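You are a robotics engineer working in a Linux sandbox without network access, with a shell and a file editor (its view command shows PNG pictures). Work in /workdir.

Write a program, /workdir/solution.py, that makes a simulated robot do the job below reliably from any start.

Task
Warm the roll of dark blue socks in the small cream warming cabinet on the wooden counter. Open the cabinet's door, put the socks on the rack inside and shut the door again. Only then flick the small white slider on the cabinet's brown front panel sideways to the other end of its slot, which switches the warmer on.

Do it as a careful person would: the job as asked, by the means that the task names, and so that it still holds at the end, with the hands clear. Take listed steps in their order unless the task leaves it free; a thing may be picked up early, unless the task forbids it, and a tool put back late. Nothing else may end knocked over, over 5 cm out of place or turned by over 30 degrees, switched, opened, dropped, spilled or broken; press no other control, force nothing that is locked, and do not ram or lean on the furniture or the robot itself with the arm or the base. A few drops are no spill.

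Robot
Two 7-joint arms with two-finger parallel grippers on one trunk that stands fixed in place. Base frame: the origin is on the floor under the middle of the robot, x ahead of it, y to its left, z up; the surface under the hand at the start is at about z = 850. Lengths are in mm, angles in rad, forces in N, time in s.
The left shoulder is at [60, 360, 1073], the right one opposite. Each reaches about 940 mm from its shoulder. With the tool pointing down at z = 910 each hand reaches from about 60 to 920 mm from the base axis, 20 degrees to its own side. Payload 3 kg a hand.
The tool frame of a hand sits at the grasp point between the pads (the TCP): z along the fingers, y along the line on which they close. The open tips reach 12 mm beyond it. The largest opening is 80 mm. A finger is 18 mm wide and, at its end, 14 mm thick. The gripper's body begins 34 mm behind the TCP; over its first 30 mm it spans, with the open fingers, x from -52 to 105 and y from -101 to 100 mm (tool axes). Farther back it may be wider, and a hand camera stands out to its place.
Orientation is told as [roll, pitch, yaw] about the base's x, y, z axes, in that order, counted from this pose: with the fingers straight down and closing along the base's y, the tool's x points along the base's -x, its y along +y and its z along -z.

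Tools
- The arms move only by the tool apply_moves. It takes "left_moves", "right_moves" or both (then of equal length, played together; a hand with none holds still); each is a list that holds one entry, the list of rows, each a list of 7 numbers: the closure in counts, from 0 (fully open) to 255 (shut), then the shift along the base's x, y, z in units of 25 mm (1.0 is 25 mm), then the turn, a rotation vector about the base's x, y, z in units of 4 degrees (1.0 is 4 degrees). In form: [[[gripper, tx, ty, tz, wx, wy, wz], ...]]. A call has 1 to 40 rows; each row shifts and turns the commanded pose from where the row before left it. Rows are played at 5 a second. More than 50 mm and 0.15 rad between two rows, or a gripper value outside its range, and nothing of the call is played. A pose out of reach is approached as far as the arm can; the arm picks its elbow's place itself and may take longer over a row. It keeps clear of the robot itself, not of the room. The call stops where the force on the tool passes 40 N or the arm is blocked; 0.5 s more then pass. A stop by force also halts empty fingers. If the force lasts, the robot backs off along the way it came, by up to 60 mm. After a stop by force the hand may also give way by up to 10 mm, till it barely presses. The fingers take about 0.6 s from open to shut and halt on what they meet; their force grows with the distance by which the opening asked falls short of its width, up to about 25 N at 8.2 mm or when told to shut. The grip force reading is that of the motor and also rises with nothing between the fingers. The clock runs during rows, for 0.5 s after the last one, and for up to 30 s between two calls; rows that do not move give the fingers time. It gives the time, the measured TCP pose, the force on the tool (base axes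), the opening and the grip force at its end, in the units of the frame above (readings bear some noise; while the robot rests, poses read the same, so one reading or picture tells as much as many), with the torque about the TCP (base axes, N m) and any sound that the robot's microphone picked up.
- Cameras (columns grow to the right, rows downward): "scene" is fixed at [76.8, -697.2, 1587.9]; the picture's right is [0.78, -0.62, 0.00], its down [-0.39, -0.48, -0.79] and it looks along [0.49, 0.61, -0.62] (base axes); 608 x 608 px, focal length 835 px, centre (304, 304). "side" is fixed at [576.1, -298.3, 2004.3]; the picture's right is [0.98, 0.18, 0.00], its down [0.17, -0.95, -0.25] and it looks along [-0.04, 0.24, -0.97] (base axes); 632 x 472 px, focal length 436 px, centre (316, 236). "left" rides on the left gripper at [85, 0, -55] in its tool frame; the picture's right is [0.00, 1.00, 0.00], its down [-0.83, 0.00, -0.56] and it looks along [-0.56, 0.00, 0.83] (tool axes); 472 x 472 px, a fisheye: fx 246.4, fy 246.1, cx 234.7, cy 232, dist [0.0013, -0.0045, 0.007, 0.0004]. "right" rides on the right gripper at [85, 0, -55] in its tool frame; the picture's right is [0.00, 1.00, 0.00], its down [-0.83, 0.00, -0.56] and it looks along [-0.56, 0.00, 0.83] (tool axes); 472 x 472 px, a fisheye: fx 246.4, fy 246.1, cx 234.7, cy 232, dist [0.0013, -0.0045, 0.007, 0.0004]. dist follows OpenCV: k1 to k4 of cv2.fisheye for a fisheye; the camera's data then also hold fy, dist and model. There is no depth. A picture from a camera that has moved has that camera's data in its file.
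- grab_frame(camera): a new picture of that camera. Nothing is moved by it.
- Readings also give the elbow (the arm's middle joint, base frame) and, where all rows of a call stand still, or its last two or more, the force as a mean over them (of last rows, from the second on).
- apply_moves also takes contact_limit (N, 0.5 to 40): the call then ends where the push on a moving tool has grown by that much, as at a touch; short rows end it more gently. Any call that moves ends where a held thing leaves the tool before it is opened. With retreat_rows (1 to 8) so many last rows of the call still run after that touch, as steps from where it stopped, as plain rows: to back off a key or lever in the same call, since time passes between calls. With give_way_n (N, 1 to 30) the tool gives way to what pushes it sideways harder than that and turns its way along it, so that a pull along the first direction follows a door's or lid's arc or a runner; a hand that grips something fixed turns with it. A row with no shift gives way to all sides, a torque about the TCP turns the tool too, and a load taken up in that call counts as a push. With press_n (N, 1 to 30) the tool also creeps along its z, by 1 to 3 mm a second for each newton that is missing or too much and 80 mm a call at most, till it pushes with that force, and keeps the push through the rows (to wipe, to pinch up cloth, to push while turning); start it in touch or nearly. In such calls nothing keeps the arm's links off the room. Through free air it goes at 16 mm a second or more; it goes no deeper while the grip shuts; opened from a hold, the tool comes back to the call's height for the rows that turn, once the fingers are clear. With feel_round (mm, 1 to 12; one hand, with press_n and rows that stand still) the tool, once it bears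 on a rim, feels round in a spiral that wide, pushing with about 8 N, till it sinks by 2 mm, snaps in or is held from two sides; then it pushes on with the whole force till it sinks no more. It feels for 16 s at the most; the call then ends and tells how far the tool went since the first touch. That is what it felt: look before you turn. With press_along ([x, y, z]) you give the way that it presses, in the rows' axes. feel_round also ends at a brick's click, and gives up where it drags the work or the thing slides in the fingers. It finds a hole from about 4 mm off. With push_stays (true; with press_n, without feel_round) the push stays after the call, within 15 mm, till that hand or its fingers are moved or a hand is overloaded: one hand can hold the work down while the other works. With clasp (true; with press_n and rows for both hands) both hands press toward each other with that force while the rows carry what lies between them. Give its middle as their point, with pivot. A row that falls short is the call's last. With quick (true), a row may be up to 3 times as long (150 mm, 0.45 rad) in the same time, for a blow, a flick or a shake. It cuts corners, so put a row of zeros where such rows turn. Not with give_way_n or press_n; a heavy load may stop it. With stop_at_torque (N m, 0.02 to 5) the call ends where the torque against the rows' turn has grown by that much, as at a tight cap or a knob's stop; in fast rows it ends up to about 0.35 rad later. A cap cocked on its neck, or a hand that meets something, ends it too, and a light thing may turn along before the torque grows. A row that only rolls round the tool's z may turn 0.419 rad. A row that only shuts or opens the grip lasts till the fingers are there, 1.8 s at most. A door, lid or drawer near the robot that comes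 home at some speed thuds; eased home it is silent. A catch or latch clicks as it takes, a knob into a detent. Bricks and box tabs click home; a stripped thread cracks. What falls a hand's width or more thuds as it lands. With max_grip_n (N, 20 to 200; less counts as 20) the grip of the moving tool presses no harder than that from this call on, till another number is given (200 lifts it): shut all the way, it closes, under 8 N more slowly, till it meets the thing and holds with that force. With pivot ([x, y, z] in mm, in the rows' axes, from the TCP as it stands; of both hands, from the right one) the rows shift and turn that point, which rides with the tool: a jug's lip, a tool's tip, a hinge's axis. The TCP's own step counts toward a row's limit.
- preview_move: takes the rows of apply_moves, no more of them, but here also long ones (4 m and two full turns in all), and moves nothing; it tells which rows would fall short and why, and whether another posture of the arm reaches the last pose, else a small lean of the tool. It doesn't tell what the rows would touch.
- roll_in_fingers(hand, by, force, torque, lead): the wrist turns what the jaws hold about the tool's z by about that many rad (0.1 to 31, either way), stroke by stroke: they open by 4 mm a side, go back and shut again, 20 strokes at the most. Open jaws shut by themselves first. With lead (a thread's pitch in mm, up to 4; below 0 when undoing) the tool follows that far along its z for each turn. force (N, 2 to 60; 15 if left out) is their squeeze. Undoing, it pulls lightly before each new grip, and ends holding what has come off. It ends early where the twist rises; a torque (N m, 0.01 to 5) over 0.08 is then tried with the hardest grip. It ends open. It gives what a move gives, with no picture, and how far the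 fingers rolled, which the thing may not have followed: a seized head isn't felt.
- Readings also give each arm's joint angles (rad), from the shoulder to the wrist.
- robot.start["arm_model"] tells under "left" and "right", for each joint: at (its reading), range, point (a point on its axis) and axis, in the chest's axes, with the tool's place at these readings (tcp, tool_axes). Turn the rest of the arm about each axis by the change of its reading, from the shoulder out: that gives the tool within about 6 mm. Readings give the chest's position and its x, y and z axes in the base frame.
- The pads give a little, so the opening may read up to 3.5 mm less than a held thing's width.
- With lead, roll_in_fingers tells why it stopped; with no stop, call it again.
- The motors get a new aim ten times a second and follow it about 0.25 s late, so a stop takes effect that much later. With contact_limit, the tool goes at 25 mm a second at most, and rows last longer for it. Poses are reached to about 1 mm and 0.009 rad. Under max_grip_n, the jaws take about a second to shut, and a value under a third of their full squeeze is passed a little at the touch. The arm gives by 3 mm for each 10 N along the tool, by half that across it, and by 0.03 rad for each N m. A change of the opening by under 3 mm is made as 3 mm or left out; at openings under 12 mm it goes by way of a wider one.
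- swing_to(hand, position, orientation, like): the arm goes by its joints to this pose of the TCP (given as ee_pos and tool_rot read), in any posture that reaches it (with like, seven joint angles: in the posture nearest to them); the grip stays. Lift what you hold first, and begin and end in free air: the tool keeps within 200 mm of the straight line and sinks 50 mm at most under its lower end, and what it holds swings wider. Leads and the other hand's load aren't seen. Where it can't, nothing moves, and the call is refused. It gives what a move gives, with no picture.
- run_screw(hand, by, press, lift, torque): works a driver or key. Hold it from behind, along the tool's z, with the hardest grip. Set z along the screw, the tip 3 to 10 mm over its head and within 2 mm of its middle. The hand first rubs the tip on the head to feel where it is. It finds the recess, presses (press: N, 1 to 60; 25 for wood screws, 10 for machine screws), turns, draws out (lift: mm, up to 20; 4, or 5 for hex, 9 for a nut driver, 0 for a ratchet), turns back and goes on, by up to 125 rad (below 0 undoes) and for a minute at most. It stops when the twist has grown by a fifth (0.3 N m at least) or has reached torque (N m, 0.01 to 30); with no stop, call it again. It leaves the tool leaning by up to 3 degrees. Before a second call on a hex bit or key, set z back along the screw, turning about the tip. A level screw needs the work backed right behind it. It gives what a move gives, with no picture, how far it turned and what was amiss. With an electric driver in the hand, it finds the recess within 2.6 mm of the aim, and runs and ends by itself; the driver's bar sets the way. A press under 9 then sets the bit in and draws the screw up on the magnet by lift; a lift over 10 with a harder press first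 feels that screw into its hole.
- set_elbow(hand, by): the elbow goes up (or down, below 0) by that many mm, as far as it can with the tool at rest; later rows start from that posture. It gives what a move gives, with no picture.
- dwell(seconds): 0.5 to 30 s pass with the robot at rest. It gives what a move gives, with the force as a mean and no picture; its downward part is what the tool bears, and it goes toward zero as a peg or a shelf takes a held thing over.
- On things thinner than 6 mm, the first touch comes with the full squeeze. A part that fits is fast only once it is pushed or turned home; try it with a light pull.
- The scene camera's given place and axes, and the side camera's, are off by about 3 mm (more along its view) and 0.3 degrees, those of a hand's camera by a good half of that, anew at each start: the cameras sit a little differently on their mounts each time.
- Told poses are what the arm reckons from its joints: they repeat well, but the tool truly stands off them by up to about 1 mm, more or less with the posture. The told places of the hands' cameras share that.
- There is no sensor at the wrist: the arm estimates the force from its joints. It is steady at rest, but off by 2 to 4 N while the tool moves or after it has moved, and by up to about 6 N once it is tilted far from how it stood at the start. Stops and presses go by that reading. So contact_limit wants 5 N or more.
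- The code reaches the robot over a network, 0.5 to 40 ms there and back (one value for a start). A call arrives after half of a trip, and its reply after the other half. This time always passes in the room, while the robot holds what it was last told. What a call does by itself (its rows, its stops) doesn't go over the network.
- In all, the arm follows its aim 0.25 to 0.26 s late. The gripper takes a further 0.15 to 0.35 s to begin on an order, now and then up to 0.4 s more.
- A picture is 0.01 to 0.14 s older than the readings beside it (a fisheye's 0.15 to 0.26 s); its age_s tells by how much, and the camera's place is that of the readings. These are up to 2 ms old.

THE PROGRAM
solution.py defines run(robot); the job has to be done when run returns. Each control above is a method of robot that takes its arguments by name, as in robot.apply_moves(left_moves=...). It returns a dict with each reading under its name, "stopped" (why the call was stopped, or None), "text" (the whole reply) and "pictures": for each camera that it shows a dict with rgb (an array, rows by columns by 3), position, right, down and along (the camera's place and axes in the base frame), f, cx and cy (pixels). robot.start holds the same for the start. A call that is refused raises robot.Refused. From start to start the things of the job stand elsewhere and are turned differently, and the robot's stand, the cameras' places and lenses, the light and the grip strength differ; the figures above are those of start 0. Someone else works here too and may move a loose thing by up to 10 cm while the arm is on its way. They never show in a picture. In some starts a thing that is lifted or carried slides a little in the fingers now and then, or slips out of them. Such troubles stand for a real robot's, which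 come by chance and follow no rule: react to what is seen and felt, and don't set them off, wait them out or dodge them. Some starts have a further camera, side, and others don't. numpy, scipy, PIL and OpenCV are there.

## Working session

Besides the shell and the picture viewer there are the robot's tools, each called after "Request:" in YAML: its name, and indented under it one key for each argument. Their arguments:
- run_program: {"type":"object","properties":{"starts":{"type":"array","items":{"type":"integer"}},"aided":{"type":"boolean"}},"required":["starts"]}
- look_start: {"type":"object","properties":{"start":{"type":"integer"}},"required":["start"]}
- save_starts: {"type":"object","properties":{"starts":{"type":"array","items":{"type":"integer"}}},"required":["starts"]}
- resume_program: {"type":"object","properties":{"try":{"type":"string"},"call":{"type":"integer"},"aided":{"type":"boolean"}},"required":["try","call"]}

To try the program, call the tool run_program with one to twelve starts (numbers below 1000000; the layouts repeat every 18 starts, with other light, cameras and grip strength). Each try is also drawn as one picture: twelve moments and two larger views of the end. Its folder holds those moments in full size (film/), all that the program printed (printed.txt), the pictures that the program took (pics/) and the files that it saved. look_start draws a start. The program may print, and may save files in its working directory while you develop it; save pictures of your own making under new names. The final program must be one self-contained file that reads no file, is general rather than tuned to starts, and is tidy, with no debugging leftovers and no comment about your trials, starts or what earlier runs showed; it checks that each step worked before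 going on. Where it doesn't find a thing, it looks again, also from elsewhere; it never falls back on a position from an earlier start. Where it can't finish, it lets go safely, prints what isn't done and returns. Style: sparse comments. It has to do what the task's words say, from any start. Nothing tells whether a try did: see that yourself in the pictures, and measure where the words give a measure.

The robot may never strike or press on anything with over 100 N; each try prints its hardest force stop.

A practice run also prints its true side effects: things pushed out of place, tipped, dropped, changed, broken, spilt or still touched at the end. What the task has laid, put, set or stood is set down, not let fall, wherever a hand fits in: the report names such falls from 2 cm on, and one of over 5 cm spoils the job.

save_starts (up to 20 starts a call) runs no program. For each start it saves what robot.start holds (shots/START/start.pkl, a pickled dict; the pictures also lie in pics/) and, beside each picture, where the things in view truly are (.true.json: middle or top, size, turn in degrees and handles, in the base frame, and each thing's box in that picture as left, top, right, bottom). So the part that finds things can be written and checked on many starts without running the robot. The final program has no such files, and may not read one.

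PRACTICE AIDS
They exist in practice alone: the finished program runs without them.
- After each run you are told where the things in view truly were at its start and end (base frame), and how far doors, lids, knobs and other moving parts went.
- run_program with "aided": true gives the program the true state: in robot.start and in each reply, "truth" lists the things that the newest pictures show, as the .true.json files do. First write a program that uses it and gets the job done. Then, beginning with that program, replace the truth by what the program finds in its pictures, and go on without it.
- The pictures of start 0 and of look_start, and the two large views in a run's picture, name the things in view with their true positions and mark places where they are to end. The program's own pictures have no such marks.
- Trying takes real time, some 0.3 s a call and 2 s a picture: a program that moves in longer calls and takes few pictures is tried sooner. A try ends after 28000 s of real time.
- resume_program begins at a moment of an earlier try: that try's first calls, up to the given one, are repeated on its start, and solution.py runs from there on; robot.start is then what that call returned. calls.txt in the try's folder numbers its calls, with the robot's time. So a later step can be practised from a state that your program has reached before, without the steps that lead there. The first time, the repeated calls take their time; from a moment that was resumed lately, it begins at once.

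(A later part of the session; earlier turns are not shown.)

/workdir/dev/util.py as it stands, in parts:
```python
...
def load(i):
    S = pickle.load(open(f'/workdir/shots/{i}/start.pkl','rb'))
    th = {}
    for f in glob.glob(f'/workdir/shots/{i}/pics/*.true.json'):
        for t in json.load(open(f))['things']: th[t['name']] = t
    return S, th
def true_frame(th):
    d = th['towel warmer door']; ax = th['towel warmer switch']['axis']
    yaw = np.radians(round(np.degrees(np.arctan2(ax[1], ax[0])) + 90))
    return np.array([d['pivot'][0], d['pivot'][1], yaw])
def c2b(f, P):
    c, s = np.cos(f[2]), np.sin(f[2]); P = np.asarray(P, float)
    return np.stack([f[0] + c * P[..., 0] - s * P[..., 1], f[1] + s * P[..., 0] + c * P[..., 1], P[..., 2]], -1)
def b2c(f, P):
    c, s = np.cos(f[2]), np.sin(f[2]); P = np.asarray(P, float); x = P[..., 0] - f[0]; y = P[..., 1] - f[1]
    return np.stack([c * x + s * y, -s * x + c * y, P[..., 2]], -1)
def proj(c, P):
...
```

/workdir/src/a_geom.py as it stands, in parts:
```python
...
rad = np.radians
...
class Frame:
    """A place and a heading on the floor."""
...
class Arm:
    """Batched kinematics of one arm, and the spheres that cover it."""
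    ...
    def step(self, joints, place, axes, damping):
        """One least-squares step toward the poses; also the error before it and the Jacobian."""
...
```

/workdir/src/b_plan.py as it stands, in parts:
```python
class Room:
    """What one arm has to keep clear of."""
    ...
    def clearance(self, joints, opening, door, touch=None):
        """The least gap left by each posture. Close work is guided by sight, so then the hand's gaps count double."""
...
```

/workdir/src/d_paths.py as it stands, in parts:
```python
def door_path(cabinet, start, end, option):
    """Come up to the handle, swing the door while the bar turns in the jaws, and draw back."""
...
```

```bash
cd /workdir && cat src/i_job.py src/dev.py
```

```text
class Unfinished(Exception):
    """A step of the job could not be done."""


RESTS = np.array([(turn, lean, 0, elbow, 0, wrist, 0) for turn in (0.2, -0.25, -0.7, -1.15)
                  for lean, elbow, wrist in ((-0.5, 2.2, 1.4), (-0.9, 2.5, 1.5))])


def other(hand):
    return HANDS[hand == HANDS[0]]


class Job:
    def __init__(self, robot):
        self.body, self.rng = Body(robot), np.random.default_rng(0)
        self.cabinet, self.door, self.socks, self.loaded = None, 0.0, None, False

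    # Planning and getting about

    def room(self, hand, alone=False, socks_box=SOCKS_BOX):
        loose = [(self.socks, socks_box)] if self.socks and socks_box and not self.loaded else []
        other_arm = None if alone else self.body.spheres(other(hand))
        return Room(self.body.arms[hand], self.cabinet, other_arm, loose, hollow=self.door > 0.5)

    def choose(self, options, make_path, touch=None, tries=3000):
        """The best plan of the nearer hand, or of the other one if that does better; None if there is none."""
        body, best = self.body, None
        places = np.array([pose[0] for pose in make_path(options[0])])
        for hand in sorted(HANDS, key=lambda hand: 2 * np.linalg.norm(body.arms[hand].points[0] - places.mean(0))
                           + np.linalg.norm(body.pose(hand)[0] - places[0])):
            room = self.room(hand, True, None if touch == "socks" else SOCKS_BOX)
            plans = search(room, hand, options, make_path, body.joints(hand), self.rng, touch, tries)
            if plans and (best is None or plans[0].quality > best.quality + 0.05):
                best = plans[0]
            if best and best.quality > 0.65:
                break
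        print('PLAN', touch, best and (best.hand, best.option, round(best.quality, 2), best.joints[0]))  # DEV
        return best

    def can_follow(self, hand, path, touch):
        room = self.room(hand, socks_box=None if touch == "socks" else SOCKS_BOX)
        quality = track(room, self.body.joints(hand)[None], [path], np.zeros(1, int), touch)[1][0]
        print('FOLLOW', round(quality, 2))  # DEV
        return quality > 0

    def travel(self, hand, goal, socks_box=SOCKS_BOX):
        for margin, turns in ((42, 400), (28, 1000), (18, 1200)):
            way = route(self.room(hand, socks_box=socks_box), self.body.joints(hand), goal,
                        self.body.opening(hand), self.door, self.rng, margin, turns)
            print('ROUTE', hand, margin, way and len(way))  # DEV
            if way and self.body.swing(hand, way):
                return True
        return False

    def rest(self, hand, plan=None):
        """Take the arm to a resting posture, or leave it where it is if it is well out of the plan's way."""
        arm, now = self.body.arms[hand], self.body.joints(hand)
        postures, room = np.vstack([now, RESTS]), self.room(hand, alone=True)
        doors = {pose[3] for pose in plan.path} if plan else {self.door}
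        gaps = np.min([room.clearance(postures, 80, door) for door in doors], 0)
        busy = self.body.arms[other(hand)]
        sweep = busy.spheres(plan.joints, 80) if plan else self.body.spheres(other(hand))
        spheres = arm.spheres(postures, 80)
        apart = np.min([Room.apart(spheres, arm.radii, pose[None], busy.radii) for pose in sweep], 0)
        merit = np.minimum(4 * gaps, apart).clip(max=140) - 8 * np.linalg.norm(postures - now, axis=1)
        merit[0] -= 0 if plan else 1000
        print('REST', hand, merit.round())  # DEV
        return any(k == 0 or self.travel(hand, postures[k]) for k in np.argsort(-merit)[:3] if merit[k] > 10)

    def take_up(self, plan, socks_box=SOCKS_BOX):
        """Clear the way and bring the plan's hand to its first pose."""
        if plan is None or not self.rest(other(plan.hand), plan):
            return False
        if abs(self.body.opening(plan.hand) - plan.path[0][2]) > 3:
            self.body.jaws(plan.hand, plan.path[0][2])
        return self.travel(plan.hand, plan.joints[0], socks_box)

    def look_at(self, target):
        plan = self.choose(LOOKOUTS, lambda option: lookout_path(self.cabinet, self.door, target, option), tries=800)
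        return self.body.look(plan.hand) if self.take_up(plan) else []

    # Finding things

    def locate(self, views):
        fits = [fit_cabinet(views, frame, 0, 1e-4, (25, 14, 8, 4, 3)) for frame in locate_cabinet(views)]
        cabinet, _, agreeing, share = max(fits, key=lambda fit: fit[2])
        report(self, 'survey', cabinet, 0, agreeing, share)  # DEV
        if agreeing < 70 or share < 0.55:
            return False
        self.cabinet = cabinet
        self.see_socks(views)
        return True

    def survey(self):
        body = self.body
        if self.locate(body.views(body.robot.start["pictures"].values())):
            return
        for shift, turn in (((-90, 0, 30), 0), ((0, 0, 0), 45), ((0, 0, 0), -90)):
            for hand in HANDS:
                place, axes = body.commanded[hand]
                body.move(hand, [(place + shift, turn_z(rad(turn)) @ axes)], contact_limit=10)
            if self.locate(body.look()):
                return
        raise Unfinished("the cabinet was not found")

    def refit(self, views):
        """Correct the shut cabinet's place from close views."""
        cabinet, _, agreeing, share = fit_cabinet(views, self.cabinet, 0, 1e-4)
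        report(self, 'refit', cabinet, 0, agreeing, share)  # DEV
        if agreeing > 25 and share > 0.55:
            self.cabinet = cabinet

    def see_socks(self, views, share_needed=0.6):
        socks, share = find_socks(views, self.cabinet)
        report_socks(self, socks, share)  # DEV
        if share < share_needed:
            return False
        self.socks = socks.like(self.socks) if self.socks else socks
        return True

    def seek_socks(self):
        if self.see_socks(self.body.look()):
            return
        targets = [self.cabinet.from_base(self.socks.middle)] if self.socks else []
        for target in targets + [(-30, -500, SOCKS_Z), (30, -150, SOCKS_Z), (-60, -330, SOCKS_Z), (0, -700, SOCKS_Z)]:
            if self.see_socks(self.look_at(target), 0.45):
                return
        raise Unfinished("the socks were not found")

    # The door

    def door_plan(self, ends):
        plans = []
        for end in ends:
            plan = self.choose(door_grasps(self.door, end),
                               lambda option: door_path(self.cabinet, self.door, end, option), "handle")
            if plan and plan.quality > 0.4:
                return plan
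            plans += [plan] if plan else []
        return max(plans, key=lambda plan: plan.quality, default=None)

    def handle_angle(self, hand):
        x, y, _ = self.cabinet.from_base(self.body.pose(hand)[0])
        return wrap(np.arctan2(HANDLE[1], HANDLE[0]) - np.arctan2(y, x))

    def push_till_click(self, hand, pose, way, depths):
        """Ease on beyond the pose until something clicks or resists hard; True if it clicked."""
        body, clicks, idle = self.body, self.body.clicks, self.body.force(hand)
        for depth in depths:
            body.move(hand, [(pose[0] + depth * way, pose[1])], stride=4)
            if body.clicks > clicks or (idle - body.force(hand)) @ way > 27:
                break
        return body.clicks > clicks

    def swing_door(self, ends):
        """Swing the door by its handle to the first of these angles that an arm can reach; True if that was felt."""
        body, plan = self.body, self.door_plan(ends)
        if not self.take_up(plan):
            return False
        hand, end, done = plan.hand, plan.path[-1][3], False
        if self.door == 0:
            self.refit(body.look(hand))
        path = door_path(self.cabinet, self.door, end, plan.option)
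        if not self.can_follow(hand, path, "handle") or not body.move(hand, path[:1]):
            return False
        if body.move(hand, path[1:3], contact_limit=10):
            body.jaws(hand, 0)
            if body.grips(hand, 6, 15):
                if end > 0:
                    done = body.move(hand, path[3:4], stride=4) and body.move(hand, path[4:-3], contact_limit=20)
                elif body.move(hand, path[3:-4], contact_limit=15):
                    done = self.push_till_click(hand, path[-4], self.cabinet.axes[:, 0], range(-9, 16, 3))
                done = done and body.grips(hand, 6, 15)
                self.door = max(0.0, self.handle_angle(hand))
            body.jaws(hand, 34)
        body.draw_back(hand, 60)
        body.look(hand)  # DEV
        return done

    def see_door(self):
        views = self.body.look()
        self.door = find_door(views, self.cabinet)
        print('DOOR', np.degrees(self.door))  # DEV
        if self.door < rad(1.0):
            self.door = 0.0
            self.refit(views)

    def open_door(self):
        for _ in range(4):
            if self.swing_door(rad((90, 80, 72))):
                return
            self.see_door()
            if self.door > rad(70):
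                return
        raise Unfinished("the door could not be opened")

    def shut_door(self):
        for _ in range(4):
            self.swing_door([0.0])
            self.see_door()
            if self.door == 0:
                return
        raise Unfinished("the door could not be shut")

    # The socks

    def socks_inside(self):
        ends = self.cabinet.from_base(self.socks.middle + np.outer((-1, 1), ROLL_HALF * self.socks.along))
        side = ROLL_RADIUS * np.sqrt(max(0.0, 1 - (self.socks.along @ self.cabinet.axes[:, 0]) ** 2))
        return self.socks.foot > RACK_Z - 10 and ends[:, 0].min() - side > 30 and -295 < ends[:, 1].mean() < -10

    def socks_plan(self):
        """A plan to load the socks, or else to shift them to a spot from which that goes well, and its path maker."""
        def load_from(socks):
            return self.choose(LOADS, lambda option: load_path(self.cabinet, self.door, socks, option), "socks")

        plan, make_path = load_from(self.socks), lambda option: load_path(self.cabinet, self.door, self.socks, option)
        best = (plan.quality if plan else 0, plan, make_path)
        for spot in STAGING_SPOTS:
            if best[0] > 0.45:
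                break
            staged = Socks(*self.cabinet.to_base((*spot[:2], SOCKS_Z)), self.cabinet.yaw + spot[2])
            later = load_from(staged)
            if later and later.quality - 0.1 > best[0]:
                def make_path(option, spot=spot):
                    return shift_path(self.cabinet, self.door, self.socks, spot, option)
                plan = self.choose(SHIFTS, make_path, "socks")
                if plan and min(plan.quality, later.quality) - 0.1 > best[0]:
                    best = (min(plan.quality, later.quality) - 0.1, plan, make_path)
        return best[1:]

    def close_in(self, plan, make_path):
        """Bring the open fingers round the roll, looking again on the way. Gives the path as corrected."""
        body, hand, path = self.body, plan.hand, None
        for first, last, allowed in ((HOVER, ABOVE, 35), (ABOVE, GRASP, 15), (GRASP, GRASP, 12)):
            before = self.socks
            if (not self.see_socks(body.look(hand)) or np.linalg.norm(self.socks.middle - before.middle) > allowed
                    or abs(wrap(self.socks.yaw - before.yaw)) > rad(allowed)):
                break
            if first == GRASP:
                return path
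            corrected = make_path(plan.option)
            if not self.can_follow(hand, corrected[first:], "socks"):
                break
            path = corrected
            if not body.move(hand, path[first:last + 1], contact_limit=8):
                break
        if path:
            body.move(hand, [path[HOVER]])
        return None

    def move_socks(self, plan, make_path):
        """Carry the roll along the plan's path. If anything goes amiss, set it down and draw back."""
        body, hand = self.body, plan.hand
        path = self.close_in(plan, make_path)
        if not path:
            return
        body.jaws(hand, 0)
        for first, last, options in ((LIFTED, LIFTED, {"stride": 10}), (LIFTED + 1, HALFWAY, {"stride": 16}),
                                     (HALFWAY + 1, OVER, {"contact_limit": 10})):
            if not (body.grips(hand, 20, 72) and body.move(hand, path[first:last + 1], **options)):
                return self.back_out(hand, path)
            body.look(hand)  # DEV
        body.move(hand, [path[DOWN]], stride=4, contact_limit=6)
        body.jaws(hand, 80)
        body.move(hand, path[DOWN + 2:], contact_limit=12)

    def back_out(self, hand, path):
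        body = self.body
        place, holding = body.pose(hand)[0], body.grips(hand, 20, 72)
        passed = int(np.argmin([np.linalg.norm(pose[0] - place) for pose in path[LIFTED:OVER + 1]])) + LIFTED
        if not holding:
            body.jaws(hand, 80)
        if passed > HALFWAY and self.cabinet.from_base(place)[0] > LANE + 15:
            body.move(hand, path[HALFWAY:passed][::-1], contact_limit=12)
        if holding:
            depth = body.pose(hand)[0][2] - path[GRASP][0][2] + self.socks.foot - COUNTER_Z
            body.shift(hand, -depth * UP, stride=4, contact_limit=6)
            body.jaws(hand, 80)
        way = body.commanded[hand][1] @ path[GRASP][1].T @ (path[HOVER][0] - path[GRASP][0])
        body.shift(hand, way * (1 if holding or passed == LIFTED else 0.7), contact_limit=12)

    def load_socks(self):
        for _ in range(14):
            self.seek_socks()
            if self.socks_inside():
                self.loaded = True
                return
            plan, make_path = self.socks_plan()
            if self.take_up(plan, SOCKS_AREA):
                self.move_socks(plan, make_path)
        raise Unfinished("the socks could not be put on the rack")

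    # The slider

    def see_knob(self, hand):
        views = self.body.look(hand)
        self.refit(views)
        knob = find_knob(views[0], self.cabinet)
        print('KNOB', knob)  # DEV
        return knob

    def switch_on(self):
        body, goal = self.body, None
        for _ in range(4):
            plan = self.choose(FLICKS, lambda option: slider_path(self.cabinet, *SLIDER_ENDS, option), "slider", 1000)
            knob = self.see_knob(plan.hand) if self.take_up(plan) else None
            if knob is None:
                continue
            hand = plan.hand
            goal = goal or max(SLIDER_ENDS, key=lambda end: abs(end - knob))
            if abs(knob - goal) > 3:
                path = slider_path(self.cabinet, knob, goal, plan.option)
                if not self.can_follow(hand, path, "slider") or not body.move(hand, path[:1]):
                    continue
                if body.move(hand, path[1:3], contact_limit=8):
                    way = np.sign(goal - knob) * self.cabinet.axes[:, 1]
                    self.push_till_click(hand, path[3], way, (-11, -7, -3, 0, 2, 4, 6, 8))
                    body.move(hand, [(path[3][0] - 6 * way, path[3][1])])
                body.draw_back(hand, 60)
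                knob = self.see_knob(hand)
            if knob is not None and abs(knob - goal) <= 3:
                self.rest(hand)
                return
        raise Unfinished("the slider could not be moved")


def run(robot):
    job = Job(robot)
    steps = [("find the cabinet", job.survey), ("open the door", job.open_door),
             ("put the socks on the rack", job.load_socks), ("shut the door", job.shut_door),
             ("switch the warmer on", job.switch_on)]
    try:
        while steps:
            print('STEP', steps[0][0])  # DEV
            steps[0][1]()
            steps.pop(0)
        print("Done: the socks are on the rack, the door is shut and the warmer is on.")
    except Unfinished as trouble:
        print(f"Stopped because {trouble}. Not done: {', '.join(name for name, _ in steps)}.")


import pickle, time
np.set_printoptions(precision=2, suppress=True, linewidth=200)
TRUTH = {}
def note_truth(L):
    TRUTH.update({t['name']: t for t in L.get('truth', [])})
def trace(b, h, what):
    L = b.state
    note_truth(L)
    tr = {t['name']: t for t in L.get('truth', [])}
    extra = ''
    if 'towel warmer door' in tr: extra += ' door %.1f' % tr['towel warmer door']['now']
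    if 'towel warmer switch' in tr: extra += ' sw %.1f' % tr['towel warmer switch']['now']
    if 'rolled socks' in tr: extra += ' socks %s %s %s' % (tr['rolled socks']['centre'], tr['rolled socks'].get('yaw'), tr['rolled socks'].get('tilt'))
    odd = [l[:150] for l in L['text'].split('\n') if not l.startswith(('clock', 'left_', 'right_', 'chest', 'left joints', 'right joints', 'stops so far'))]
    print(' ', h[0], what, 't', L['clock'], L[h + '_ee_pos'], 'F', L[h + '_contact_force'], 'op', L[h + '_opening'], L[h + '_gripper_force'], extra, odd or '')
LOOKS = [0]
def keep_look(b, cameras, pictures):
    note_truth(b.state)
    LOOKS[0] += 1
    print('LOOK', LOOKS[0], cameras, b.state['clock'])
    cams = cameras or list(b.robot.start['pictures'])
    centres = np.concatenate([b.spheres(hand)[0] for hand in HANDS])
    radii = np.concatenate([b.arms[hand].radii for hand in HANDS])
    pickle.dump(dict(pictures=dict(zip(cams, pictures)), centres=centres, radii=radii, truth=dict(TRUTH), poses={h: b.pose(h) for h in HANDS},
                     openings={h: b.opening(h) for h in HANDS}), open('look%02d.pkl' % LOOKS[0], 'wb'))
def truth_frame(T):
    if 'towel warmer door' not in T or 'towel warmer switch' not in T: return None
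    d = T['towel warmer door']; s = T['towel warmer switch']
    v = np.array(s['handles'][0][:2]) - d['pivot'][:2]
    return Frame(d['pivot'][0], d['pivot'][1], wrap(np.arctan2(v[1], v[0]) - np.arctan2(-341 - s['now'], -9)))
def report(job, what, cabinet, door, agreeing, share):
    if not TRUTH: note_truth(job.body.robot.start)
    T = truth_frame(TRUTH); err = ''
    if T: err = 'err', (T.from_base(cabinet.to_base(HANDLE)) - HANDLE)[:2].round(1), round(np.degrees(wrap(cabinet.yaw - T.yaw)), 2), 'door', TRUTH['towel warmer door']['now']
    print('FIT', what, cabinet.origin[:2].round(1), round(np.degrees(cabinet.yaw), 2), 'door %.1f' % np.degrees(door), agreeing, round(share, 2), *err)
def report_socks(job, s, share):
    t = TRUTH.get('rolled socks'); err = ''
    if s and t: err = 'err', (Frame(*t['centre'][:2], rad(t['yaw'])).from_base(s.middle) - (0, -4.5, t['centre'][2])).round(1), round(np.degrees(wrap(s.yaw - rad(t['yaw']), np.pi)))
    print('SOCKS', s and (job.cabinet.from_base(s.middle).round(), round(np.degrees(wrap(s.yaw - job.cabinet.yaw))), round(np.degrees(s.pitch))), round(share, 2), *err)
```

```bash
cd /workdir && cat src/f_cabinet.py src/g_socks.py dev/common.py dev/looks.py; ls dev runs
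```

```text
def grid(*axes):
    return np.array(list(itertools.product(*axes)), float)


FRONT, TOP, RIGHT = (-1, 0, 0), (0, 0, 1), (0, -1, 0)
# Mean and spread of log(R/G), log(G/B) and log(G).
COLOURS = {"cream": ((0.06, 0.11, 5.25), (0.08, 0.08, 0.4)),
           "brown": ((0.44, 0.46, 4.05), (0.09, 0.12, 0.5)),
           "wood": ((0.31, 0.49, 4.85), (0.07, 0.08, 0.35))}
PATCHES = (("cream", FRONT, 1, grid([0], [-15, -110, -200, -295], [880, 970, 1062])),
           ("cream", TOP, 1, grid([30, 130, 240], [-15, -150, -295], [1080])),
           ("brown", FRONT, 2, grid([2], [-322, -376], [920, 995, 1066])),
           ("brown", TOP, 2, grid([15, 130, 240], [-322, -376], [1080])),
           ("brown", RIGHT, 1, grid([20, 130, 240], [-388], [880, 1060])),
           ("wood", TOP, 1, grid([-45, -160], [40, -100, -240, -380], [850])))


def locate_cabinet(views):
    """Rough places of the shut cabinet by its colours, likeliest first."""
    maps = []
    for view in views:
        features = np.dstack([view.log[..., 0] - view.log[..., 1], view.log[..., 1] - view.log[..., 2],
                              view.log[..., 1]])
        maps.append({name: view.free * (2 * np.exp(-(((features - mean) / spread) ** 2).sum(-1) / 6) - 0.8)
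                     for name, (mean, spread) in COLOURS.items()})

    def score(spots, yaw):
        axes, total = turn_z(yaw), np.zeros(len(spots))
        origins = np.c_[spots, np.zeros(len(spots))] + axes @ (0, 250, 0)
        for (view, likeness), (colour, normal, weight, points) in itertools.product(zip(views, maps), PATCHES):
            facing = ((view.eye - origins) @ axes - points[0]) @ normal > 30
            pixels = view.project(origins[facing, None] + points @ axes.T)
            total[facing] += weight * view.nearest(likeness[colour], pixels).sum(1)
        best = int(np.argmax(total))
        return total[best], spots[best], Frame(*origins[best, :2], yaw)

    spots = grid(np.arange(0, 1150, 25), np.arange(-1000, 1001, 25))
    coarse = sorted((score(spots, yaw) for yaw in rad(np.arange(-100, 101, 10))), key=lambda hit: -hit[0])
    around = grid(*[np.arange(-36, 37, 6)] * 2)
    fine = [max((score(spot + around, frame.yaw + change) for change in rad(np.arange(-6, 7, 2))),
                key=lambda hit: hit[0]) for _, spot, frame in coarse[:3]]
    return [frame for _, _, frame in sorted(fine, key=lambda hit: -hit[0])]


def edge(start, end, count, bright, normal, on_door=False, radius=0.0):
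    """Rows of: point, direction, way to the brighter side, face normal, on the door, radius of a bar."""
    along = np.subtract(end, start) / np.linalg.norm(np.subtract(end, start))
    return [(*point, *along, *bright, *normal, on_door, radius) for point in np.linspace(start, end, count)]


EDGES = np.array(
    edge((2, -326, 1052), (2, -371, 1052), 6, (0, 0, -1), FRONT)
    + edge((2, -326, 1026), (2, -371, 1026), 6, (0, 0, 1), FRONT)
    + edge((2, -321, 1031), (2, -321, 1047), 4, (0, -1, 0), FRONT)
    + edge((2, -376, 1031), (2, -376, 1047), 4, (0, 1, 0), FRONT)
    + edge((30, -308, 1080), (250, -308, 1080), 12, (0, 1, 0), TOP)
    + edge((18, -20, 1080), (18, -295, 1080), 12, (1, 0, 0), TOP)
    + edge((18, -25, 1064), (18, -280, 1064), 12, (0, 0, 1), FRONT)
    + edge((18, -25, 864), (18, -280, 864), 12, (0, 0, 1), FRONT)
    + edge((18, -293, 890), (18, -293, 1050), 10, (0, -1, 0), FRONT)
    + edge((18, -309, 890), (18, -309, 1060), 10, (0, 1, 0), FRONT)
    + edge((0, -12, 864), (0, -295, 864), 16, (0, 0, 1), FRONT, True)
    + edge((0, -306, 875), (0, -306, 1065), 12, (0, 1, 0), FRONT, True)
    + edge((0, 0, 875), (0, 0, 1065), 10, (0, -1, 0), FRONT, True)
    + edge((16, -20, 1078), (16, -295, 1078), 12, (-1, 0, 0), TOP, True)
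    + edge((-32, -270, 940), (-32, -270, 1005), 6, (0, 1, 0), FRONT, True, 5)
    + edge((-32, -270, 940), (-32, -270, 1005), 6, (0, -1, 0), FRONT, True, 5))


def place_edges(state, rows):
    """The edge rows in the base frame for state = (x, y, yaw, door angle, height error)."""
    vectors = rows[:, :12].reshape(-1, 4, 3)
    placed = np.where(rows[:, 12, None, None] > 0, vectors @ turn_z(state[2] - state[3]).T,
                      vectors @ turn_z(state[2]).T)
    placed[:, 0] += (state[0], state[1], state[4])
    return placed.transpose(1, 0, 2)


def hidden(eye, points, cabinet, door, boxes=(CABINET_BOX, PANEL_BOX)):
    solids = [(cabinet, box) for box in boxes] + [(cabinet.swung(door), DOOR_BOX)]
    return np.any([box_entry(frame.from_base(eye), (points - eye) @ frame.axes, box) < 1
                   for frame, box in solids], 0)


def match_edges(view, state, reach):
    """For each edge point in view: the step in brightness that lies within reach mm of it, if any."""
    points, along, bright, normal = place_edges(state, EDGES)
    sight = view.eye - points
    distance = np.linalg.norm(sight, axis=1)
    across = np.cross(along, sight)
    across *= (np.sign((across * bright).sum(1)) / np.linalg.norm(across, axis=1).clip(1e-9))[:, None]
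    rim = across * EDGES[:, 13:]
    pixels, tangent = view.project(points + rim), view.project(points + rim + along)
    way = view.project(points + rim + across) - pixels
    tangent = (tangent - pixels) / np.linalg.norm(tangent - pixels, axis=1).clip(1e-9)[:, None]
    way -= tangent * (way * tangent).sum(1)[:, None]
    scale = np.linalg.norm(way, axis=1).clip(1e-6)
    way /= scale[:, None]
    seen = (((sight * normal).sum(1) > 0.12 * distance) & view.nearest(view.free, pixels)
            & ~hidden(view.eye, points + 3 * normal + 3 * bright, Frame(*state[:3]), state[3]))
    offsets = np.maximum(reach * scale, 2)[:, None] * np.linspace(-1, 1, 61)
    line = pixels[:, None] + offsets[..., None] * way[:, None]
    light, dark = (np.mean([view.smooth(view.rgb[..., 2], line + side * way[:, None] + k * tangent[:, None])
                            for k in (-1, 0, 1)], 0) for side in (1, -1))
    step = (light - dark) * view.nearest(view.free, line)
    best = np.argmax(step * (1 - 0.5 * np.linspace(-1, 1, 61) ** 2), 1)
    pick = np.arange(len(points)), best
    found = seen & (step[pick] > 6 + 0.08 * light[pick]) & (best > 0) & (best < 60)
    noise = (0.6 if view.fisheye else 1.5) + distance / 300
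    return seen, found, rim, line[pick], way / scale[:, None], noise


def fit_cabinet(views, cabinet, door, door_spread, reaches=(14, 8, 4, 3)):
    """Fit the cabinet's edges to the pictures: its frame, the door's angle and how many edge points agree."""
    prior = np.array([*cabinet.origin[:2], cabinet.yaw, door, 0.0])
    spread, state = np.array([reaches[0], reaches[0], reaches[0] / 400, door_spread, 1.0]), prior
    for reach in reaches:
        matches = [match_edges(view, state, reach) for view in views]

        def misses(trial):
            points = place_edges(trial, EDGES)[0]
            return np.concatenate([((view.project(points + rim) - target) * way).sum(1)[found] / noise[found]
                                   for view, (_, found, rim, target, way, noise) in zip(views, matches)])

        def residuals(change):
            miss = misses(prior + change * spread)
            return np.r_[miss / np.sqrt(np.hypot(1, miss * 4 / reach)) / 2, change]

        state = prior + spread * optimize.least_squares(residuals, (state - prior) / spread, max_nfev=15).x
    agreeing = int((np.abs(misses(state)) < 1.5).sum())
    return Frame(*state[:3]), state[3], agreeing, agreeing / max(1, sum(match[0].sum() for match in matches))


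def find_door(views, cabinet):
    """The door's angle that its edges bear out best."""
    def support(angle):
        matches = [match_edges(view, np.array([*cabinet.origin[:2], cabinet.yaw, angle, 0]), 7) for view in views]
        return sum((2 * found - 1.0)[seen & (EDGES[:, 12] > 0)].sum() for seen, found, *_ in matches)

    angles = rad(np.arange(0, 106, 1.5))
    rough = angles[np.argmax(ndimage.gaussian_filter1d([support(angle) for angle in angles], 0.8))]
    return max(0.0, fit_cabinet(views, cabinet, rough, 0.03, (6, 4, 3))[1])


def find_knob(view, cabinet):
    """Where along its slot the white knob stands, or None if it isn't seen."""
    places = np.arange(SLIDER_ENDS[1] - 18, SLIDER_ENDS[0] + 18, 0.5)
    pixels = view.project(cabinet.to_base(grid([KNOB_FRONT], places, SLIDER_Z + np.arange(-3, 4, 2))))
    white = view.smooth(view.rgb[..., 2], pixels).reshape(len(places), -1).mean(1)
    window = ndimage.uniform_filter1d(white, int(2 * KNOB_WIDTH))
    labels, _ = ndimage.label(white > (window.max() + np.percentile(white, 30)) / 2)
    knob = places[labels == max(1, labels[np.argmax(window)])]
    if window.max() < 1.6 * np.percentile(white, 30) or not 0.6 < len(knob) / 2 / KNOB_WIDTH < 1.6:
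        return None
    return knob.mean()


class Socks(Frame):
    """The roll's middle, its heading and the rise of its axis."""

    def __init__(self, x, y, z, yaw, pitch=0.0):
        super().__init__(x, y, yaw)
        self.middle, self.pitch = np.array([x, y, z]), pitch
        self.along = self.axes @ (np.cos(pitch), 0, np.sin(pitch))
        self.foot = z - (SOCKS_Z - COUNTER_Z) * np.cos(pitch) - (ROLL_HALF - ROLL_ROUND / 2) * abs(np.sin(pitch))

    def like(self, other):
        """The same lie, told with the heading that is nearer to the other's."""
        if np.cos(self.yaw - other.yaw) >= 0:
            return self
        return Socks(*self.middle, self.yaw + np.pi, -self.pitch)

    def distance(self, points):
        offset = points - self.middle
        axial = offset @ self.along
        radial = np.sqrt(np.maximum((offset ** 2).sum(-1) - axial ** 2, 0)) - ROLL_RADIUS + ROLL_ROUND
        axial = np.abs(axial) - ROLL_HALF + ROLL_ROUND
        return (np.hypot(np.maximum(radial, 0), np.maximum(axial, 0))
                + np.minimum(np.maximum(radial, axial), 0) - ROLL_ROUND)

    def ray_miss(self, eye, rays):
        depths = (rays @ (self.middle - eye))[:, None] + np.linspace(-52, 52, 35)
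        return self.distance(eye + depths[..., None] * rays[:, None]).min(1)


def blue_patches(view):
    """Masks of the deep blue patches in a picture, with their parts that shade turns black."""
    red, green, blue = np.moveaxis(view.log, -1, 0)
    bluish = ndimage.binary_opening(blue - (red + green) / 2 > 0.25)
    deep = bluish & (blue - green > 0.35) & (green - red > 0.08)
    black = view.free & (red < np.log(14)) & (blue > red - 0.1)
    labels, _ = ndimage.label(bluish | ndimage.binary_opening(black))
    for label in np.flatnonzero(np.bincount(labels[deep], minlength=1) > 25):
        mask = labels == label
        core = mask & bluish
        if deep[mask].sum() > 0.25 * core.sum():
            near = ndimage.distance_transform_edt(~core) < 0.3 * np.sqrt(core.sum())
            yield ndimage.binary_fill_holes(mask & near)


def sight_socks(view, cabinet):
    """The largest blue patch that could be the roll on the counter: area, rough place and mask."""
    found = []
    for mask in blue_patches(view):
        ray = view.rays[mask].mean(0)
        depth = (SOCKS_Z + 10 - view.eye[2]) / min(ray[2], -1e-6)
        place = view.eye + depth * ray
        area = mask.sum() * (depth / view.data["f"]) ** 2
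        if box_distance(cabinet.from_base(place), COUNTER_BOX) < 75 and 500 < area < 14000:
            found.append((area, place, mask))
    return max(found, key=lambda hit: hit[0], default=None)


def outline(view, mask):
    contour = max(cv2.findContours(mask.astype(np.uint8), cv2.RETR_EXTERNAL, cv2.CHAIN_APPROX_NONE)[0], key=len)
    columns, rows = contour[::len(contour) // 60 + 1, 0].T
    return view.rays[rows, columns][view.free[rows, columns]].astype(float)


def find_socks(views, cabinet):
    """Fit the roll to its outlines. Gives it with the share of it that is seen, or (None, 0)."""
    sights = [(view, *hit) for view in views for hit in [sight_socks(view, cabinet)] if hit]
    if not sights:
        return None, 0.0
    lead, _, place, mask = max(sights, key=lambda s: min(s[1], 4000) ** 2 / np.linalg.norm(s[2] - s[0].eye))
    outlines = [(view.eye, outline(view, patch), 1 + np.linalg.norm(spot - view.eye) / 150)
                for view, _, spot, patch in sights if np.linalg.norm(spot - place) < 90]
    ray = lead.rays[mask].mean(0)
    fits = []
    for rise, pitch, slack, oddity in LIES:
        start = lead.eye + ray * (SOCKS_Z + rise - lead.eye[2]) / ray[2]
        x, y, _ = cabinet.from_base(start)
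        if rise > 0 and pitch < 1 and (x < -60 or not -330 < y < 0):
            continue

        def residuals(state):
            roll = Socks(*state)
            misses = np.concatenate([roll.ray_miss(eye, rays) / noise for eye, rays, noise in outlines])
            # An outline that runs inside the roll may be the edge of something in front of it.
            soft = misses / np.sqrt(np.hypot(1, misses) + np.minimum(misses, 0) ** 2 / 2)
            return np.r_[soft / 2, (state[2] - start[2]) / slack, (state[4] - pitch) * 60 / slack]

        for yaw in rad((0, 60, 120)) if slack < 2 else cabinet.yaw + rad((-50, 0, 50)):
            fit = optimize.least_squares(residuals, (*start, yaw, pitch), x_scale=(1, 1, 1, 0.03, 0.03),
                                         max_nfev=20, ftol=1e-3)
            fits.append((fit.cost + oddity, Socks(*fit.x)))
    roll = min(fits, key=lambda fit: fit[0])[1]
    inner = roll.middle + grid(*[np.arange(-40, 41, 8)] * 3)
    inner = inner[roll.distance(inner) < -3]
    return roll, max(view.nearest(patch, view.project(inner)).mean() for view, _, _, patch in sights)


# Ways the roll may lie: rise over its height on the counter, pitch, slack in both, and how unlikely it is.
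LIES = ((0, 0.0, 0.5, 0), (RACK_Z - COUNTER_Z, 0.0, 0.5, 0), (12, 0.4, 8, 3), (13, np.pi / 2, 0.5, 4))
import time, sys, os
for f in sorted(os.listdir('/workdir/src')):
    if f[1] == '_' and f.endswith('.py'): exec(open(f'/workdir/src/{f}').read())
exec(open('/workdir/dev/util.py').read())
def start_views(S, cams=None):
    arms = {h: Arm(S, h) for h in HANDS}
    C = np.concatenate([arms[h].spheres(np.array(S[h + '_joint angles']), S[h + '_opening'])[0] for h in HANDS])
    Rr = np.concatenate([arms[h].radii for h in HANDS])
    return {n: View(p, C, Rr) for n, p in S['pictures'].items() if cams is None or n in cams}
def load_look(d, n):
    L = pickle.load(open(f'/workdir/runs/{d}/look{n:02d}.pkl', 'rb'))
    return L, {k: View(p, L['centres'], L['radii']) for k, p in L['pictures'].items()}
exec(open('/workdir/src/dev.py').read())
import sys
exec(open('/workdir/dev/util.py').read())
ims=[]
for a in sys.argv[1:]:
    if '_' in a: d=a; continue
    n,*c=a.split(':')
    L=pickle.load(open(f'/workdir/runs/{d}/look{int(n):02d}.pkl','rb'))
    for k,p in L['pictures'].items():
        if c and k not in c: continue
        im=cv2.resize(np.ascontiguousarray(p['rgb']),(472,int(472*p['rgb'].shape[0]/p['rgb'].shape[1]))); cv2.putText(im,f'{d[:3]} {n} {k}',(5,20),0,0.6,(255,255,0),2); ims.append(im)
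save('ov',ims,min(4,len(ims)))
dev:
base.py
body.py
common.py
e1.py
e2.py
e3.py
kin.py
looks.py
show.py
t1.py
t10.py
t11.py
t12.py
t13.py
t14.py
t15.py
t2.py
t3.py
t4.py
t5.py
t6.py
t7.py
t8.py
t9.py
util.py

runs:
002_start0
003_start0
004_start0
007_start0
008_start1
008_start2
008_start3
008_start4
008_start5
008_start6
```

```bash
cd /workdir && grep -v "^  [lr] swing" runs/008_start5/printed.txt | cut -c1-220 | head -120
```

```text
STEP find the cabinet
FIT survey [730.8 332.1] -0.61 door 0.0 184 0.6 err [-4.1 -5.5] -0.61 door 0.0
SOCKS (array([ -33., -534.,  880.]), -19, 0) 1.0 err [-0.6 -1.9  0. ] 1
STEP open the door
PLAN handle ('left', (-20, 0, 60, True), np.float64(1.14), array([ 1.68,  0.68, -1.22,  2.07,  2.54,  0.29,  1.22]))
REST right [ 63. 134. 129. 133. 130. 130. 128. 127. 125.]
ROUTE right 42 2
  l play3 t 7.8 [604.7, 307.9, 1148.7] F [0.4, -0.3, -0.1] op 33.5 0.1  door 0.0 sw 0.0 socks [695.0, -196.0, 880.0] -21.0 0 
ROUTE left 42 3
LOOK 1 ('left',) 16.4
FIT refit [736.8 339.3] -1.04 door 0.0 52 0.74 err [-0.1  2. ] -1.04 door 0.0
FOLLOW -1.0
LOOK 2 () 17.7
DOOR 0.0
FIT refit [737.4 337.5] -0.78 door 0.0 208 0.8 err [1.7 0. ] -0.78 door 0.0
PLAN handle ('left', (-20, 10, 60, True), np.float64(1.03), array([ 1.65,  0.66, -1.2 ,  2.06,  2.53,  0.29,  1.2 ]))
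REST right [140. 140. 134. 136. 135. 133. 132. 129. 128.]
ROUTE left 42 2
LOOK 3 ('left',) 22.3
FIT refit [737.2 340.5] -1.15 door 0.0 50 0.7 err [-0.2  3.1] -1.15 door 0.0
FOLLOW -1.0
LOOK 4 () 23.5
DOOR 0.0
FIT refit [737.3 337.5] -0.73 door 0.0 197 0.77 err [ 1.9 -0.1] -0.73 door 0.0
PLAN handle ('left', (-20, 0, 60, True), np.float64(1.1), array([ 1.65,  0.67, -1.21,  2.07,  2.53,  0.29,  1.21]))
REST right [140. 140. 134. 136. 135. 133. 132. 129. 128.]
ROUTE left 42 2
LOOK 5 ('left',) 29.0
FIT refit [737.3 340.4] -1.15 door 0.0 49 0.69 err [-0.2  3.1] -1.15 door 0.0
FOLLOW -1.0
LOOK 6 () 30.1
DOOR 0.0
FIT refit [737.3 337.6] -0.75 door 0.0 200 0.78 err [1.8 0. ] -0.75 door 0.0
PLAN handle ('left', (-20, 10, 60, True), np.float64(1.03), array([ 1.65,  0.66, -1.2 ,  2.06,  2.53,  0.29,  1.2 ]))
REST right [140. 140. 134. 136. 135. 133. 132. 129. 128.]
ROUTE left 42 2
LOOK 7 ('left',) 34.2
FIT refit [737.2 340.5] -1.14 door 0.0 50 0.7 err [-0.2  3.2] -1.14 door 0.0
FOLLOW -1.0
LOOK 8 () 35.5
DOOR 0.0
FIT refit [737.5 337.6] -0.78 door 0.0 199 0.79 err [1.9 0. ] -0.78 door 0.0
Stopped because the door could not be opened. Not done: open the door, put the socks on the rack, shut the door, switch the warmer on.
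```

```bash
cd /workdir && ls runs/008_start5 | head -30; head -c 3000 runs/008_start5/calls.txt; echo; head -30 runs/008_start5/printed.txt | cut -c1-220; cat dev/util.py
```

```text
calls.txt
film
film.png
look01.pkl
look02.pkl
look03.pkl
look04.pkl
look05.pkl
look06.pkl
look07.pkl
look08.pkl
pics
printed.txt
solution.py
1 6.1 s swing_to
2 7.8 s apply_moves
3 9.7 s swing_to
4 11.2 s swing_to
5 12.7 s swing_to
6 14.2 s swing_to
7 15.4 s swing_to
8 16.4 s dwell
9 16.4 s grab_frame
10 17.7 s dwell
11 17.7 s grab_frame
12 17.7 s grab_frame
13 17.7 s grab_frame
14 17.7 s grab_frame
15 21.3 s swing_to
16 22.3 s dwell
17 22.3 s grab_frame
18 23.5 s dwell
19 23.6 s grab_frame
20 23.6 s grab_frame
21 23.6 s grab_frame
22 23.6 s grab_frame
23 28.0 s swing_to
24 29.0 s dwell
25 29.0 s grab_frame
26 30.1 s dwell
27 30.1 s grab_frame
28 30.2 s grab_frame
29 30.2 s grab_frame
30 30.2 s grab_frame
31 33.2 s swing_to
32 34.2 s dwell
33 34.2 s grab_frame
34 35.5 s dwell
35 35.5 s grab_frame
36 35.5 s grab_frame
37 35.5 s grab_frame
38 35.5 s grab_frame

STEP find the cabinet
FIT survey [730.8 332.1] -0.61 door 0.0 184 0.6 err [-4.1 -5.5] -0.61 door 0.0
SOCKS (array([ -33., -534.,  880.]), -19, 0) 1.0 err [-0.6 -1.9  0. ] 1
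STEP open the door
PLAN handle ('left', (-20, 0, 60, True), np.float64(1.14), array([ 1.68,  0.68, -1.22,  2.07,  2.54,  0.29,  1.22]))
REST right [ 63. 134. 129. 133. 130. 130. 128. 127. 125.]
ROUTE right 42 2
  r swing 0.00 t 6.1 [461.3, -278.5, 1219.0] F [-0.4, 1.1, 0.1] op 80.0 0.1  door 0.0 sw 0.0 socks [695.0, -196.0, 880.0] -21.0 0 
  l play3 t 7.8 [604.7, 307.9, 1148.7] F [0.4, -0.3, -0.1] op 33.5 0.1  door 0.0 sw 0.0 socks [695.0, -196.0, 880.0] -21.0 0 
ROUTE left 42 3
  l swing 0.02 t 9.7 [608.6, 124.2, 1087.1] F [0.4, 0.0, -2.8] op 33.5 0.1  door 0.0 sw 0.0 socks [695.0, -196.0, 880.0] -21.0 0 
  l swing 0.05 t 11.2 [590.8, -3.4, 1036.3] F [0.6, -1.0, -0.9] op 33.5 0.0  door 0.0 sw 0.0 socks [695.0, -196.0, 880.0] -21.0 0 
  l swing 0.01 t 12.7 [557.7, -71.5, 986.3] F [2.4, -1.7, -1.9] op 33.5 0.0  door 0.0 sw 0.0 socks [695.0, -196.0, 880.0] -21.0 0 
  l swing 0.06 t 14.2 [500.9, -96.1, 952.5] F [1.6, -1.2, 0.4] op 33.5 0.0  door 0.0 sw 0.0 socks [695.0, -196.0, 880.0] -21.0 0 
  l swing 0.04 t 15.4 [643.5, 82.5, 1003.4] F [0.9, -1.5, 0.1] op 33.5 0.0  door 0.0 sw 0.0 socks [695.0, -196.0, 880.0] -21.0 0 
LOOK 1 ('left',) 16.4
FIT refit [736.8 339.3] -1.04 door 0.0 52 0.74 err [-0.1  2. ] -1.04 door 0.0
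FOLLOW -1.0
LOOK 2 () 17.7
DOOR 0.0
FIT refit [737.4 337.5] -0.78 door 0.0 208 0.8 err [1.7 0. ] -0.78 door 0.0
PLAN handle ('left', (-20, 10, 60, True), np.float64(1.03), array([ 1.65,  0.66, -1.2 ,  2.06,  2.53,  0.29,  1.2 ]))
REST right [140. 140. 134. 136. 135. 133. 132. 129. 128.]
ROUTE left 42 2
  l swing 0.04 t 21.3 [649.6, 87.6, 1003.5] F [0.7, -2.7, -1.5] op 33.5 0.0  door 0.0 sw 0.0 socks [695.0, -196.0, 880.0] -21.0 0 
LOOK 3 ('left',) 22.3
FIT refit [737.2 340.5] -1.15 door 0.0 50 0.7 err [-0.2  3.1] -1.15 door 0.0
FOLLOW -1.0
LOOK 4 () 23.5
DOOR 0.0
import json, glob, pickle, numpy as np, cv2
from PIL import Image
np.set_printoptions(precision=3, suppress=True, linewidth=170)
def load(i):
    S = pickle.load(open(f'/workdir/shots/{i}/start.pkl','rb'))
    th = {}
    for f in glob.glob(f'/workdir/shots/{i}/pics/*.true.json'):
        for t in json.load(open(f))['things']: th[t['name']] = t
    return S, th
def true_frame(th):
    d = th['towel warmer door']; ax = th['towel warmer switch']['axis']
    yaw = np.radians(round(np.degrees(np.arctan2(ax[1], ax[0])) + 90))
    return np.array([d['pivot'][0], d['pivot'][1], yaw])
def c2b(f, P):
    c, s = np.cos(f[2]), np.sin(f[2]); P = np.asarray(P, float)
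    return np.stack([f[0] + c * P[..., 0] - s * P[..., 1], f[1] + s * P[..., 0] + c * P[..., 1], P[..., 2]], -1)
def b2c(f, P):
    c, s = np.cos(f[2]), np.sin(f[2]); P = np.asarray(P, float); x = P[..., 0] - f[0]; y = P[..., 1] - f[1]
    return np.stack([c * x + s * y, -s * x + c * y, P[..., 2]], -1)
def proj(c, P):
    d = np.asarray(P, float) - c['position']
    x, y, z = d @ c['right'], d @ c['down'], d @ c['along']
    if c.get('model') == 'fisheye':
        r = np.hypot(x, y) + 1e-9; t = np.arctan2(r, z); k = c['dist']
        td = t * (1 + k[0] * t**2 + k[1] * t**4 + k[2] * t**6 + k[3] * t**8)
        return np.stack([c['cx'] + c['f'] * td * x / r, c['cy'] + c['fy'] * td * y / r], -1)
    z = np.where(z > 1, z, np.nan)
    return np.stack([c['cx'] + c['f'] * x / z, c['cy'] + c['f'] * y / z], -1)
def ray(c, u, v):
    x = (u - c['cx']) / c['f']; y = (v - c['cy']) / c.get('fy', c['f'])
    if c.get('model') == 'fisheye':
        td = np.hypot(x, y); t = td; k = c['dist']
        for _ in range(8): t = td / (1 + k[0] * t**2 + k[1] * t**4 + k[2] * t**6 + k[3] * t**8)
        d = np.array([np.sin(t) * x / td, np.sin(t) * y / td, np.cos(t)])
    else: d = np.array([x, y, 1.0])
    d = d[0] * c['right'] + d[1] * c['down'] + d[2] * c['along']
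    return d / np.linalg.norm(d)
def tri(obs):
    A = np.zeros((3, 3)); b = np.zeros(3)
    for o, d in obs:
        M = np.eye(3) - np.outer(d, d); A += M; b += M @ o
    p = np.linalg.solve(A, b)
    return p, [round(float(np.linalg.norm(np.cross(p - o, d))), 1) for o, d in obs]
def box_edges(lo, hi):
    E = []
    for a in range(3):
        b, c = (a + 1) % 3, (a + 2) % 3
        for i in (lo, hi):
            for j in (lo, hi):
                p = np.zeros(3); p[b] = i[b]; p[c] = j[c]; q = p.copy(); p[a] = lo[a]; q[a] = hi[a]; E.append((p, q))
    return E
def draw(im, c, edges, col, s=1):
    for p, q in edges:
        uv = proj(c, np.linspace(p, q, 40))
        ok = np.isfinite(uv).all(1) & (np.abs(uv) < 3000).all(1)
        if ok.sum() > 1: cv2.polylines(im, [np.round(((uv[ok] + .5) * s - .5) * 16).astype(np.int32)], False, col, 1, cv2.LINE_AA, 4)
def up(c, s):
    return cv2.resize(np.ascontiguousarray(c['rgb']), None, fx=s, fy=s, interpolation=cv2.INTER_CUBIC)
def save(name, ims, cols=None):
    cols = cols or len(ims); h = max(i.shape[0] for i in ims); w = max(i.shape[1] for i in ims)
    W = np.zeros((h * ((len(ims) + cols - 1) // cols), w * cols, 3), np.uint8)
    for k, i in enumerate(ims): W[k // cols * h:k // cols * h + i.shape[0], k % cols * w:k % cols * w + i.shape[1]] = i
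    Image.fromarray(W).save(f'/workdir/pics/{name}.png')
```

```bash
cd /workdir && cat > dev/t16.py <<'EOF'
exec(open('/workdir/dev/common.py').read())
S, th = load(5)
arm = Arm(S, 'left')
print(arm.low, arm.high)
cab = Frame(736.8, 339.3, rad(-1.04))
room = Room(arm, cab, None, [], False)
path = door_path(cab, 0, rad(90), (-20, 0, 60, True))
j = np.array([[1.68,  0.68, -1.22,  2.07,  2.54,  0.29,  1.22]])
for k, (p, a, o, d) in enumerate(path):
    errs = []
    for _ in range(3):
        j, e, g = arm.step(j, p[None], a[None], 1e-4); errs.append(e[0])
    print(k, j[0], np.array(errs) * 1000, np.sqrt(np.linalg.eigvalsh(g)[0, 0]).round(3), room.clearance(j, o, np.array([d]), 'handle'))
EOF
OMP_NUM_THREADS=1 python3 dev/t16.py
```

```text
[-2.86 -1.73 -2.86  0.1  -2.86 -0.58 -3.65] [2.86 1.73 2.86 3.04 2.86 3.12 2.08]
0 [ 1.67  0.67 -1.22  2.08  2.52  0.31  1.22] [28.96  0.47  0.  ] 0.284 [32.64]
1 [ 1.55  0.75 -1.13  1.98  2.51  0.32  1.27] [116.67  25.42   0.14] 0.279 [30.93]
2 [ 1.46  0.82 -1.07  1.88  2.5   0.32  1.31] [100.    15.72   0.05] 0.272 [29.48]
3 [ 1.55  0.74 -1.13  2.03  2.51  0.44  1.2 ] [144.26  13.87   0.25] 0.31 [33.05]
4 [ 1.64  0.65 -1.2   2.17  2.49  0.53  1.1 ] [144.26  17.81   0.19] 0.34 [36.69]
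5 [ 1.72  0.55 -1.29  2.3   2.44  0.62  1.01] [144.26  22.12   0.19] 0.363 [40.34]
6 [ 1.81  0.44 -1.4   2.41  2.35  0.69  0.92] [144.26  27.     0.25] 0.341 [42.03]
7 [ 1.94  0.33 -1.57  2.51  2.24  0.74  0.83] [144.26  33.74   0.38] 0.22 [42.26]
8 [ 2.12  0.28 -1.82  2.59  2.1   0.82  0.8 ] [144.26  37.52   1.95] 0.222 [42.5]
9 [ 2.18  0.32 -1.98  2.66  1.95  0.96  0.8 ] [144.26  25.18   0.76] 0.293 [42.75]
10 [ 2.17  0.34 -2.08  2.7   1.8   1.1   0.77] [144.26  20.23   0.27] 0.331 [43.]
11 [ 2.11  0.32 -2.15  2.7   1.63  1.2   0.72] [144.26  16.37   0.17] 0.351 [43.27]
12 [ 2.04  0.27 -2.2   2.67  1.45  1.28  0.68] [144.26  13.46   0.13] 0.365 [43.32]
13 [ 1.96  0.19 -2.23  2.62  1.26  1.33  0.64] [144.26  13.2    0.11] 0.378 [43.35]
14 [ 1.9   0.08 -2.25  2.54  1.08  1.36  0.62] [144.26  15.18   0.1 ] 0.391 [43.37]
15 [ 1.86 -0.04 -2.27  2.45  0.9   1.39  0.62] [144.26  18.16   0.11] 0.406 [43.38]
16 [ 1.86 -0.04 -2.27  2.45  0.9   1.39  0.62] [0. 0. 0.] 0.406 [43.38]
17 [ 1.83 -0.04 -2.3   2.41  0.86  1.44  0.63] [83.33  4.04  0.01] 0.42 [55.6]
18 [ 1.8  -0.04 -2.32  2.36  0.82  1.49  0.64] [100.     5.81   0.01] 0.435 [55.07]
```

```bash
cd /workdir && cat dev/t13.py dev/t14.py; python3 - <<'EOF'
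exec(open('/workdir/dev/util.py').read())
for i in range(54):
    S, th = load(i); f = true_frame(th)
    P = c2b(f, [[150, 300, 1400]])
    for k, c in S['pictures'].items():
        uv = proj(c, P)[0]
        h, w = c['rgb'].shape[:2]
        if np.isfinite(uv).all() and 20 < uv[0] < w - 20 and 10 < uv[1] < h - 20 and (P[0] - c['position']) @ c['along'] > 0 and c.get('model') != 'fisheye': print(i, k, uv.round(), b2c(f, c['position']).round(), round(np.degrees(f[2])))
EOF
```

```text
exec(open('/workdir/dev/common.py').read())
# which start pictures see a cabinet-frame point
P=np.array([float(x) for x in sys.argv[1].split(',')]); hits=[]
for i in range(54):
    S,th=load(i); cab=Frame(*true_frame(th))
    for n,v in start_views(S).items():
        p=cab.to_base(P); px=v.project(p)
        if (p-v.eye)@v.axes[2]>100 and v.nearest(v.free,px): hits.append((i,n,px.round(),cab.from_base(v.eye).round()))
for h in hits: print(h)
exec(open('/workdir/dev/common.py').read())
ims=[]
for a in sys.argv[1:]:
    i,n=a.split(':'); S,th=load(int(i)); f=true_frame(th); c=S['pictures'][n]; im=up(c,1.3)
    for b,col in zip(SURROUNDINGS+(COUNTER_BOX,),((255,0,0),(0,255,0),(0,255,255),(255,0,255),(255,255,0),(0,0,255))):
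        draw(im,c,[(c2b(f,p),c2b(f,q)) for p,q in box_edges(np.array(b[0],float),np.array(b[1],float))],col,1.3)
    cv2.putText(im,a,(5,20),0,0.7,(255,255,0),2); ims.append(im)
save('ov',ims,3 if len(ims)>4 else 2)
3 scene [428.  14.] [ -253. -1667.  1900.] 0
21 scene [417.  77.] [ -119. -2106.  2150.] 0
45 side [314.  72.] [ -762. -1407.  1275.] 0
```

```bash
cd /workdir && OMP_NUM_THREADS=1 python3 dev/t13.py 150,300,1380 | cut -c1-100 | head -40; python3 dev/t14.py 21:scene 45:side 3:scene 39:scene
```

```text
(3, 'scene', array([427.,  23.]), array([ -253., -1667.,  1900.]))
(9, 'side', array([227.,  16.]), array([-717., -997., 1317.]))
(21, 'scene', array([417.,  84.]), array([ -119., -2106.,  2150.]))
(36, 'side', array([339.,   7.]), array([ -663., -1590.,  2075.]))
(45, 'scene', array([422.,  17.]), array([ -333., -1522.,  2211.]))
(45, 'side', array([314.,  79.]), array([ -762., -1407.,  1275.]))
```

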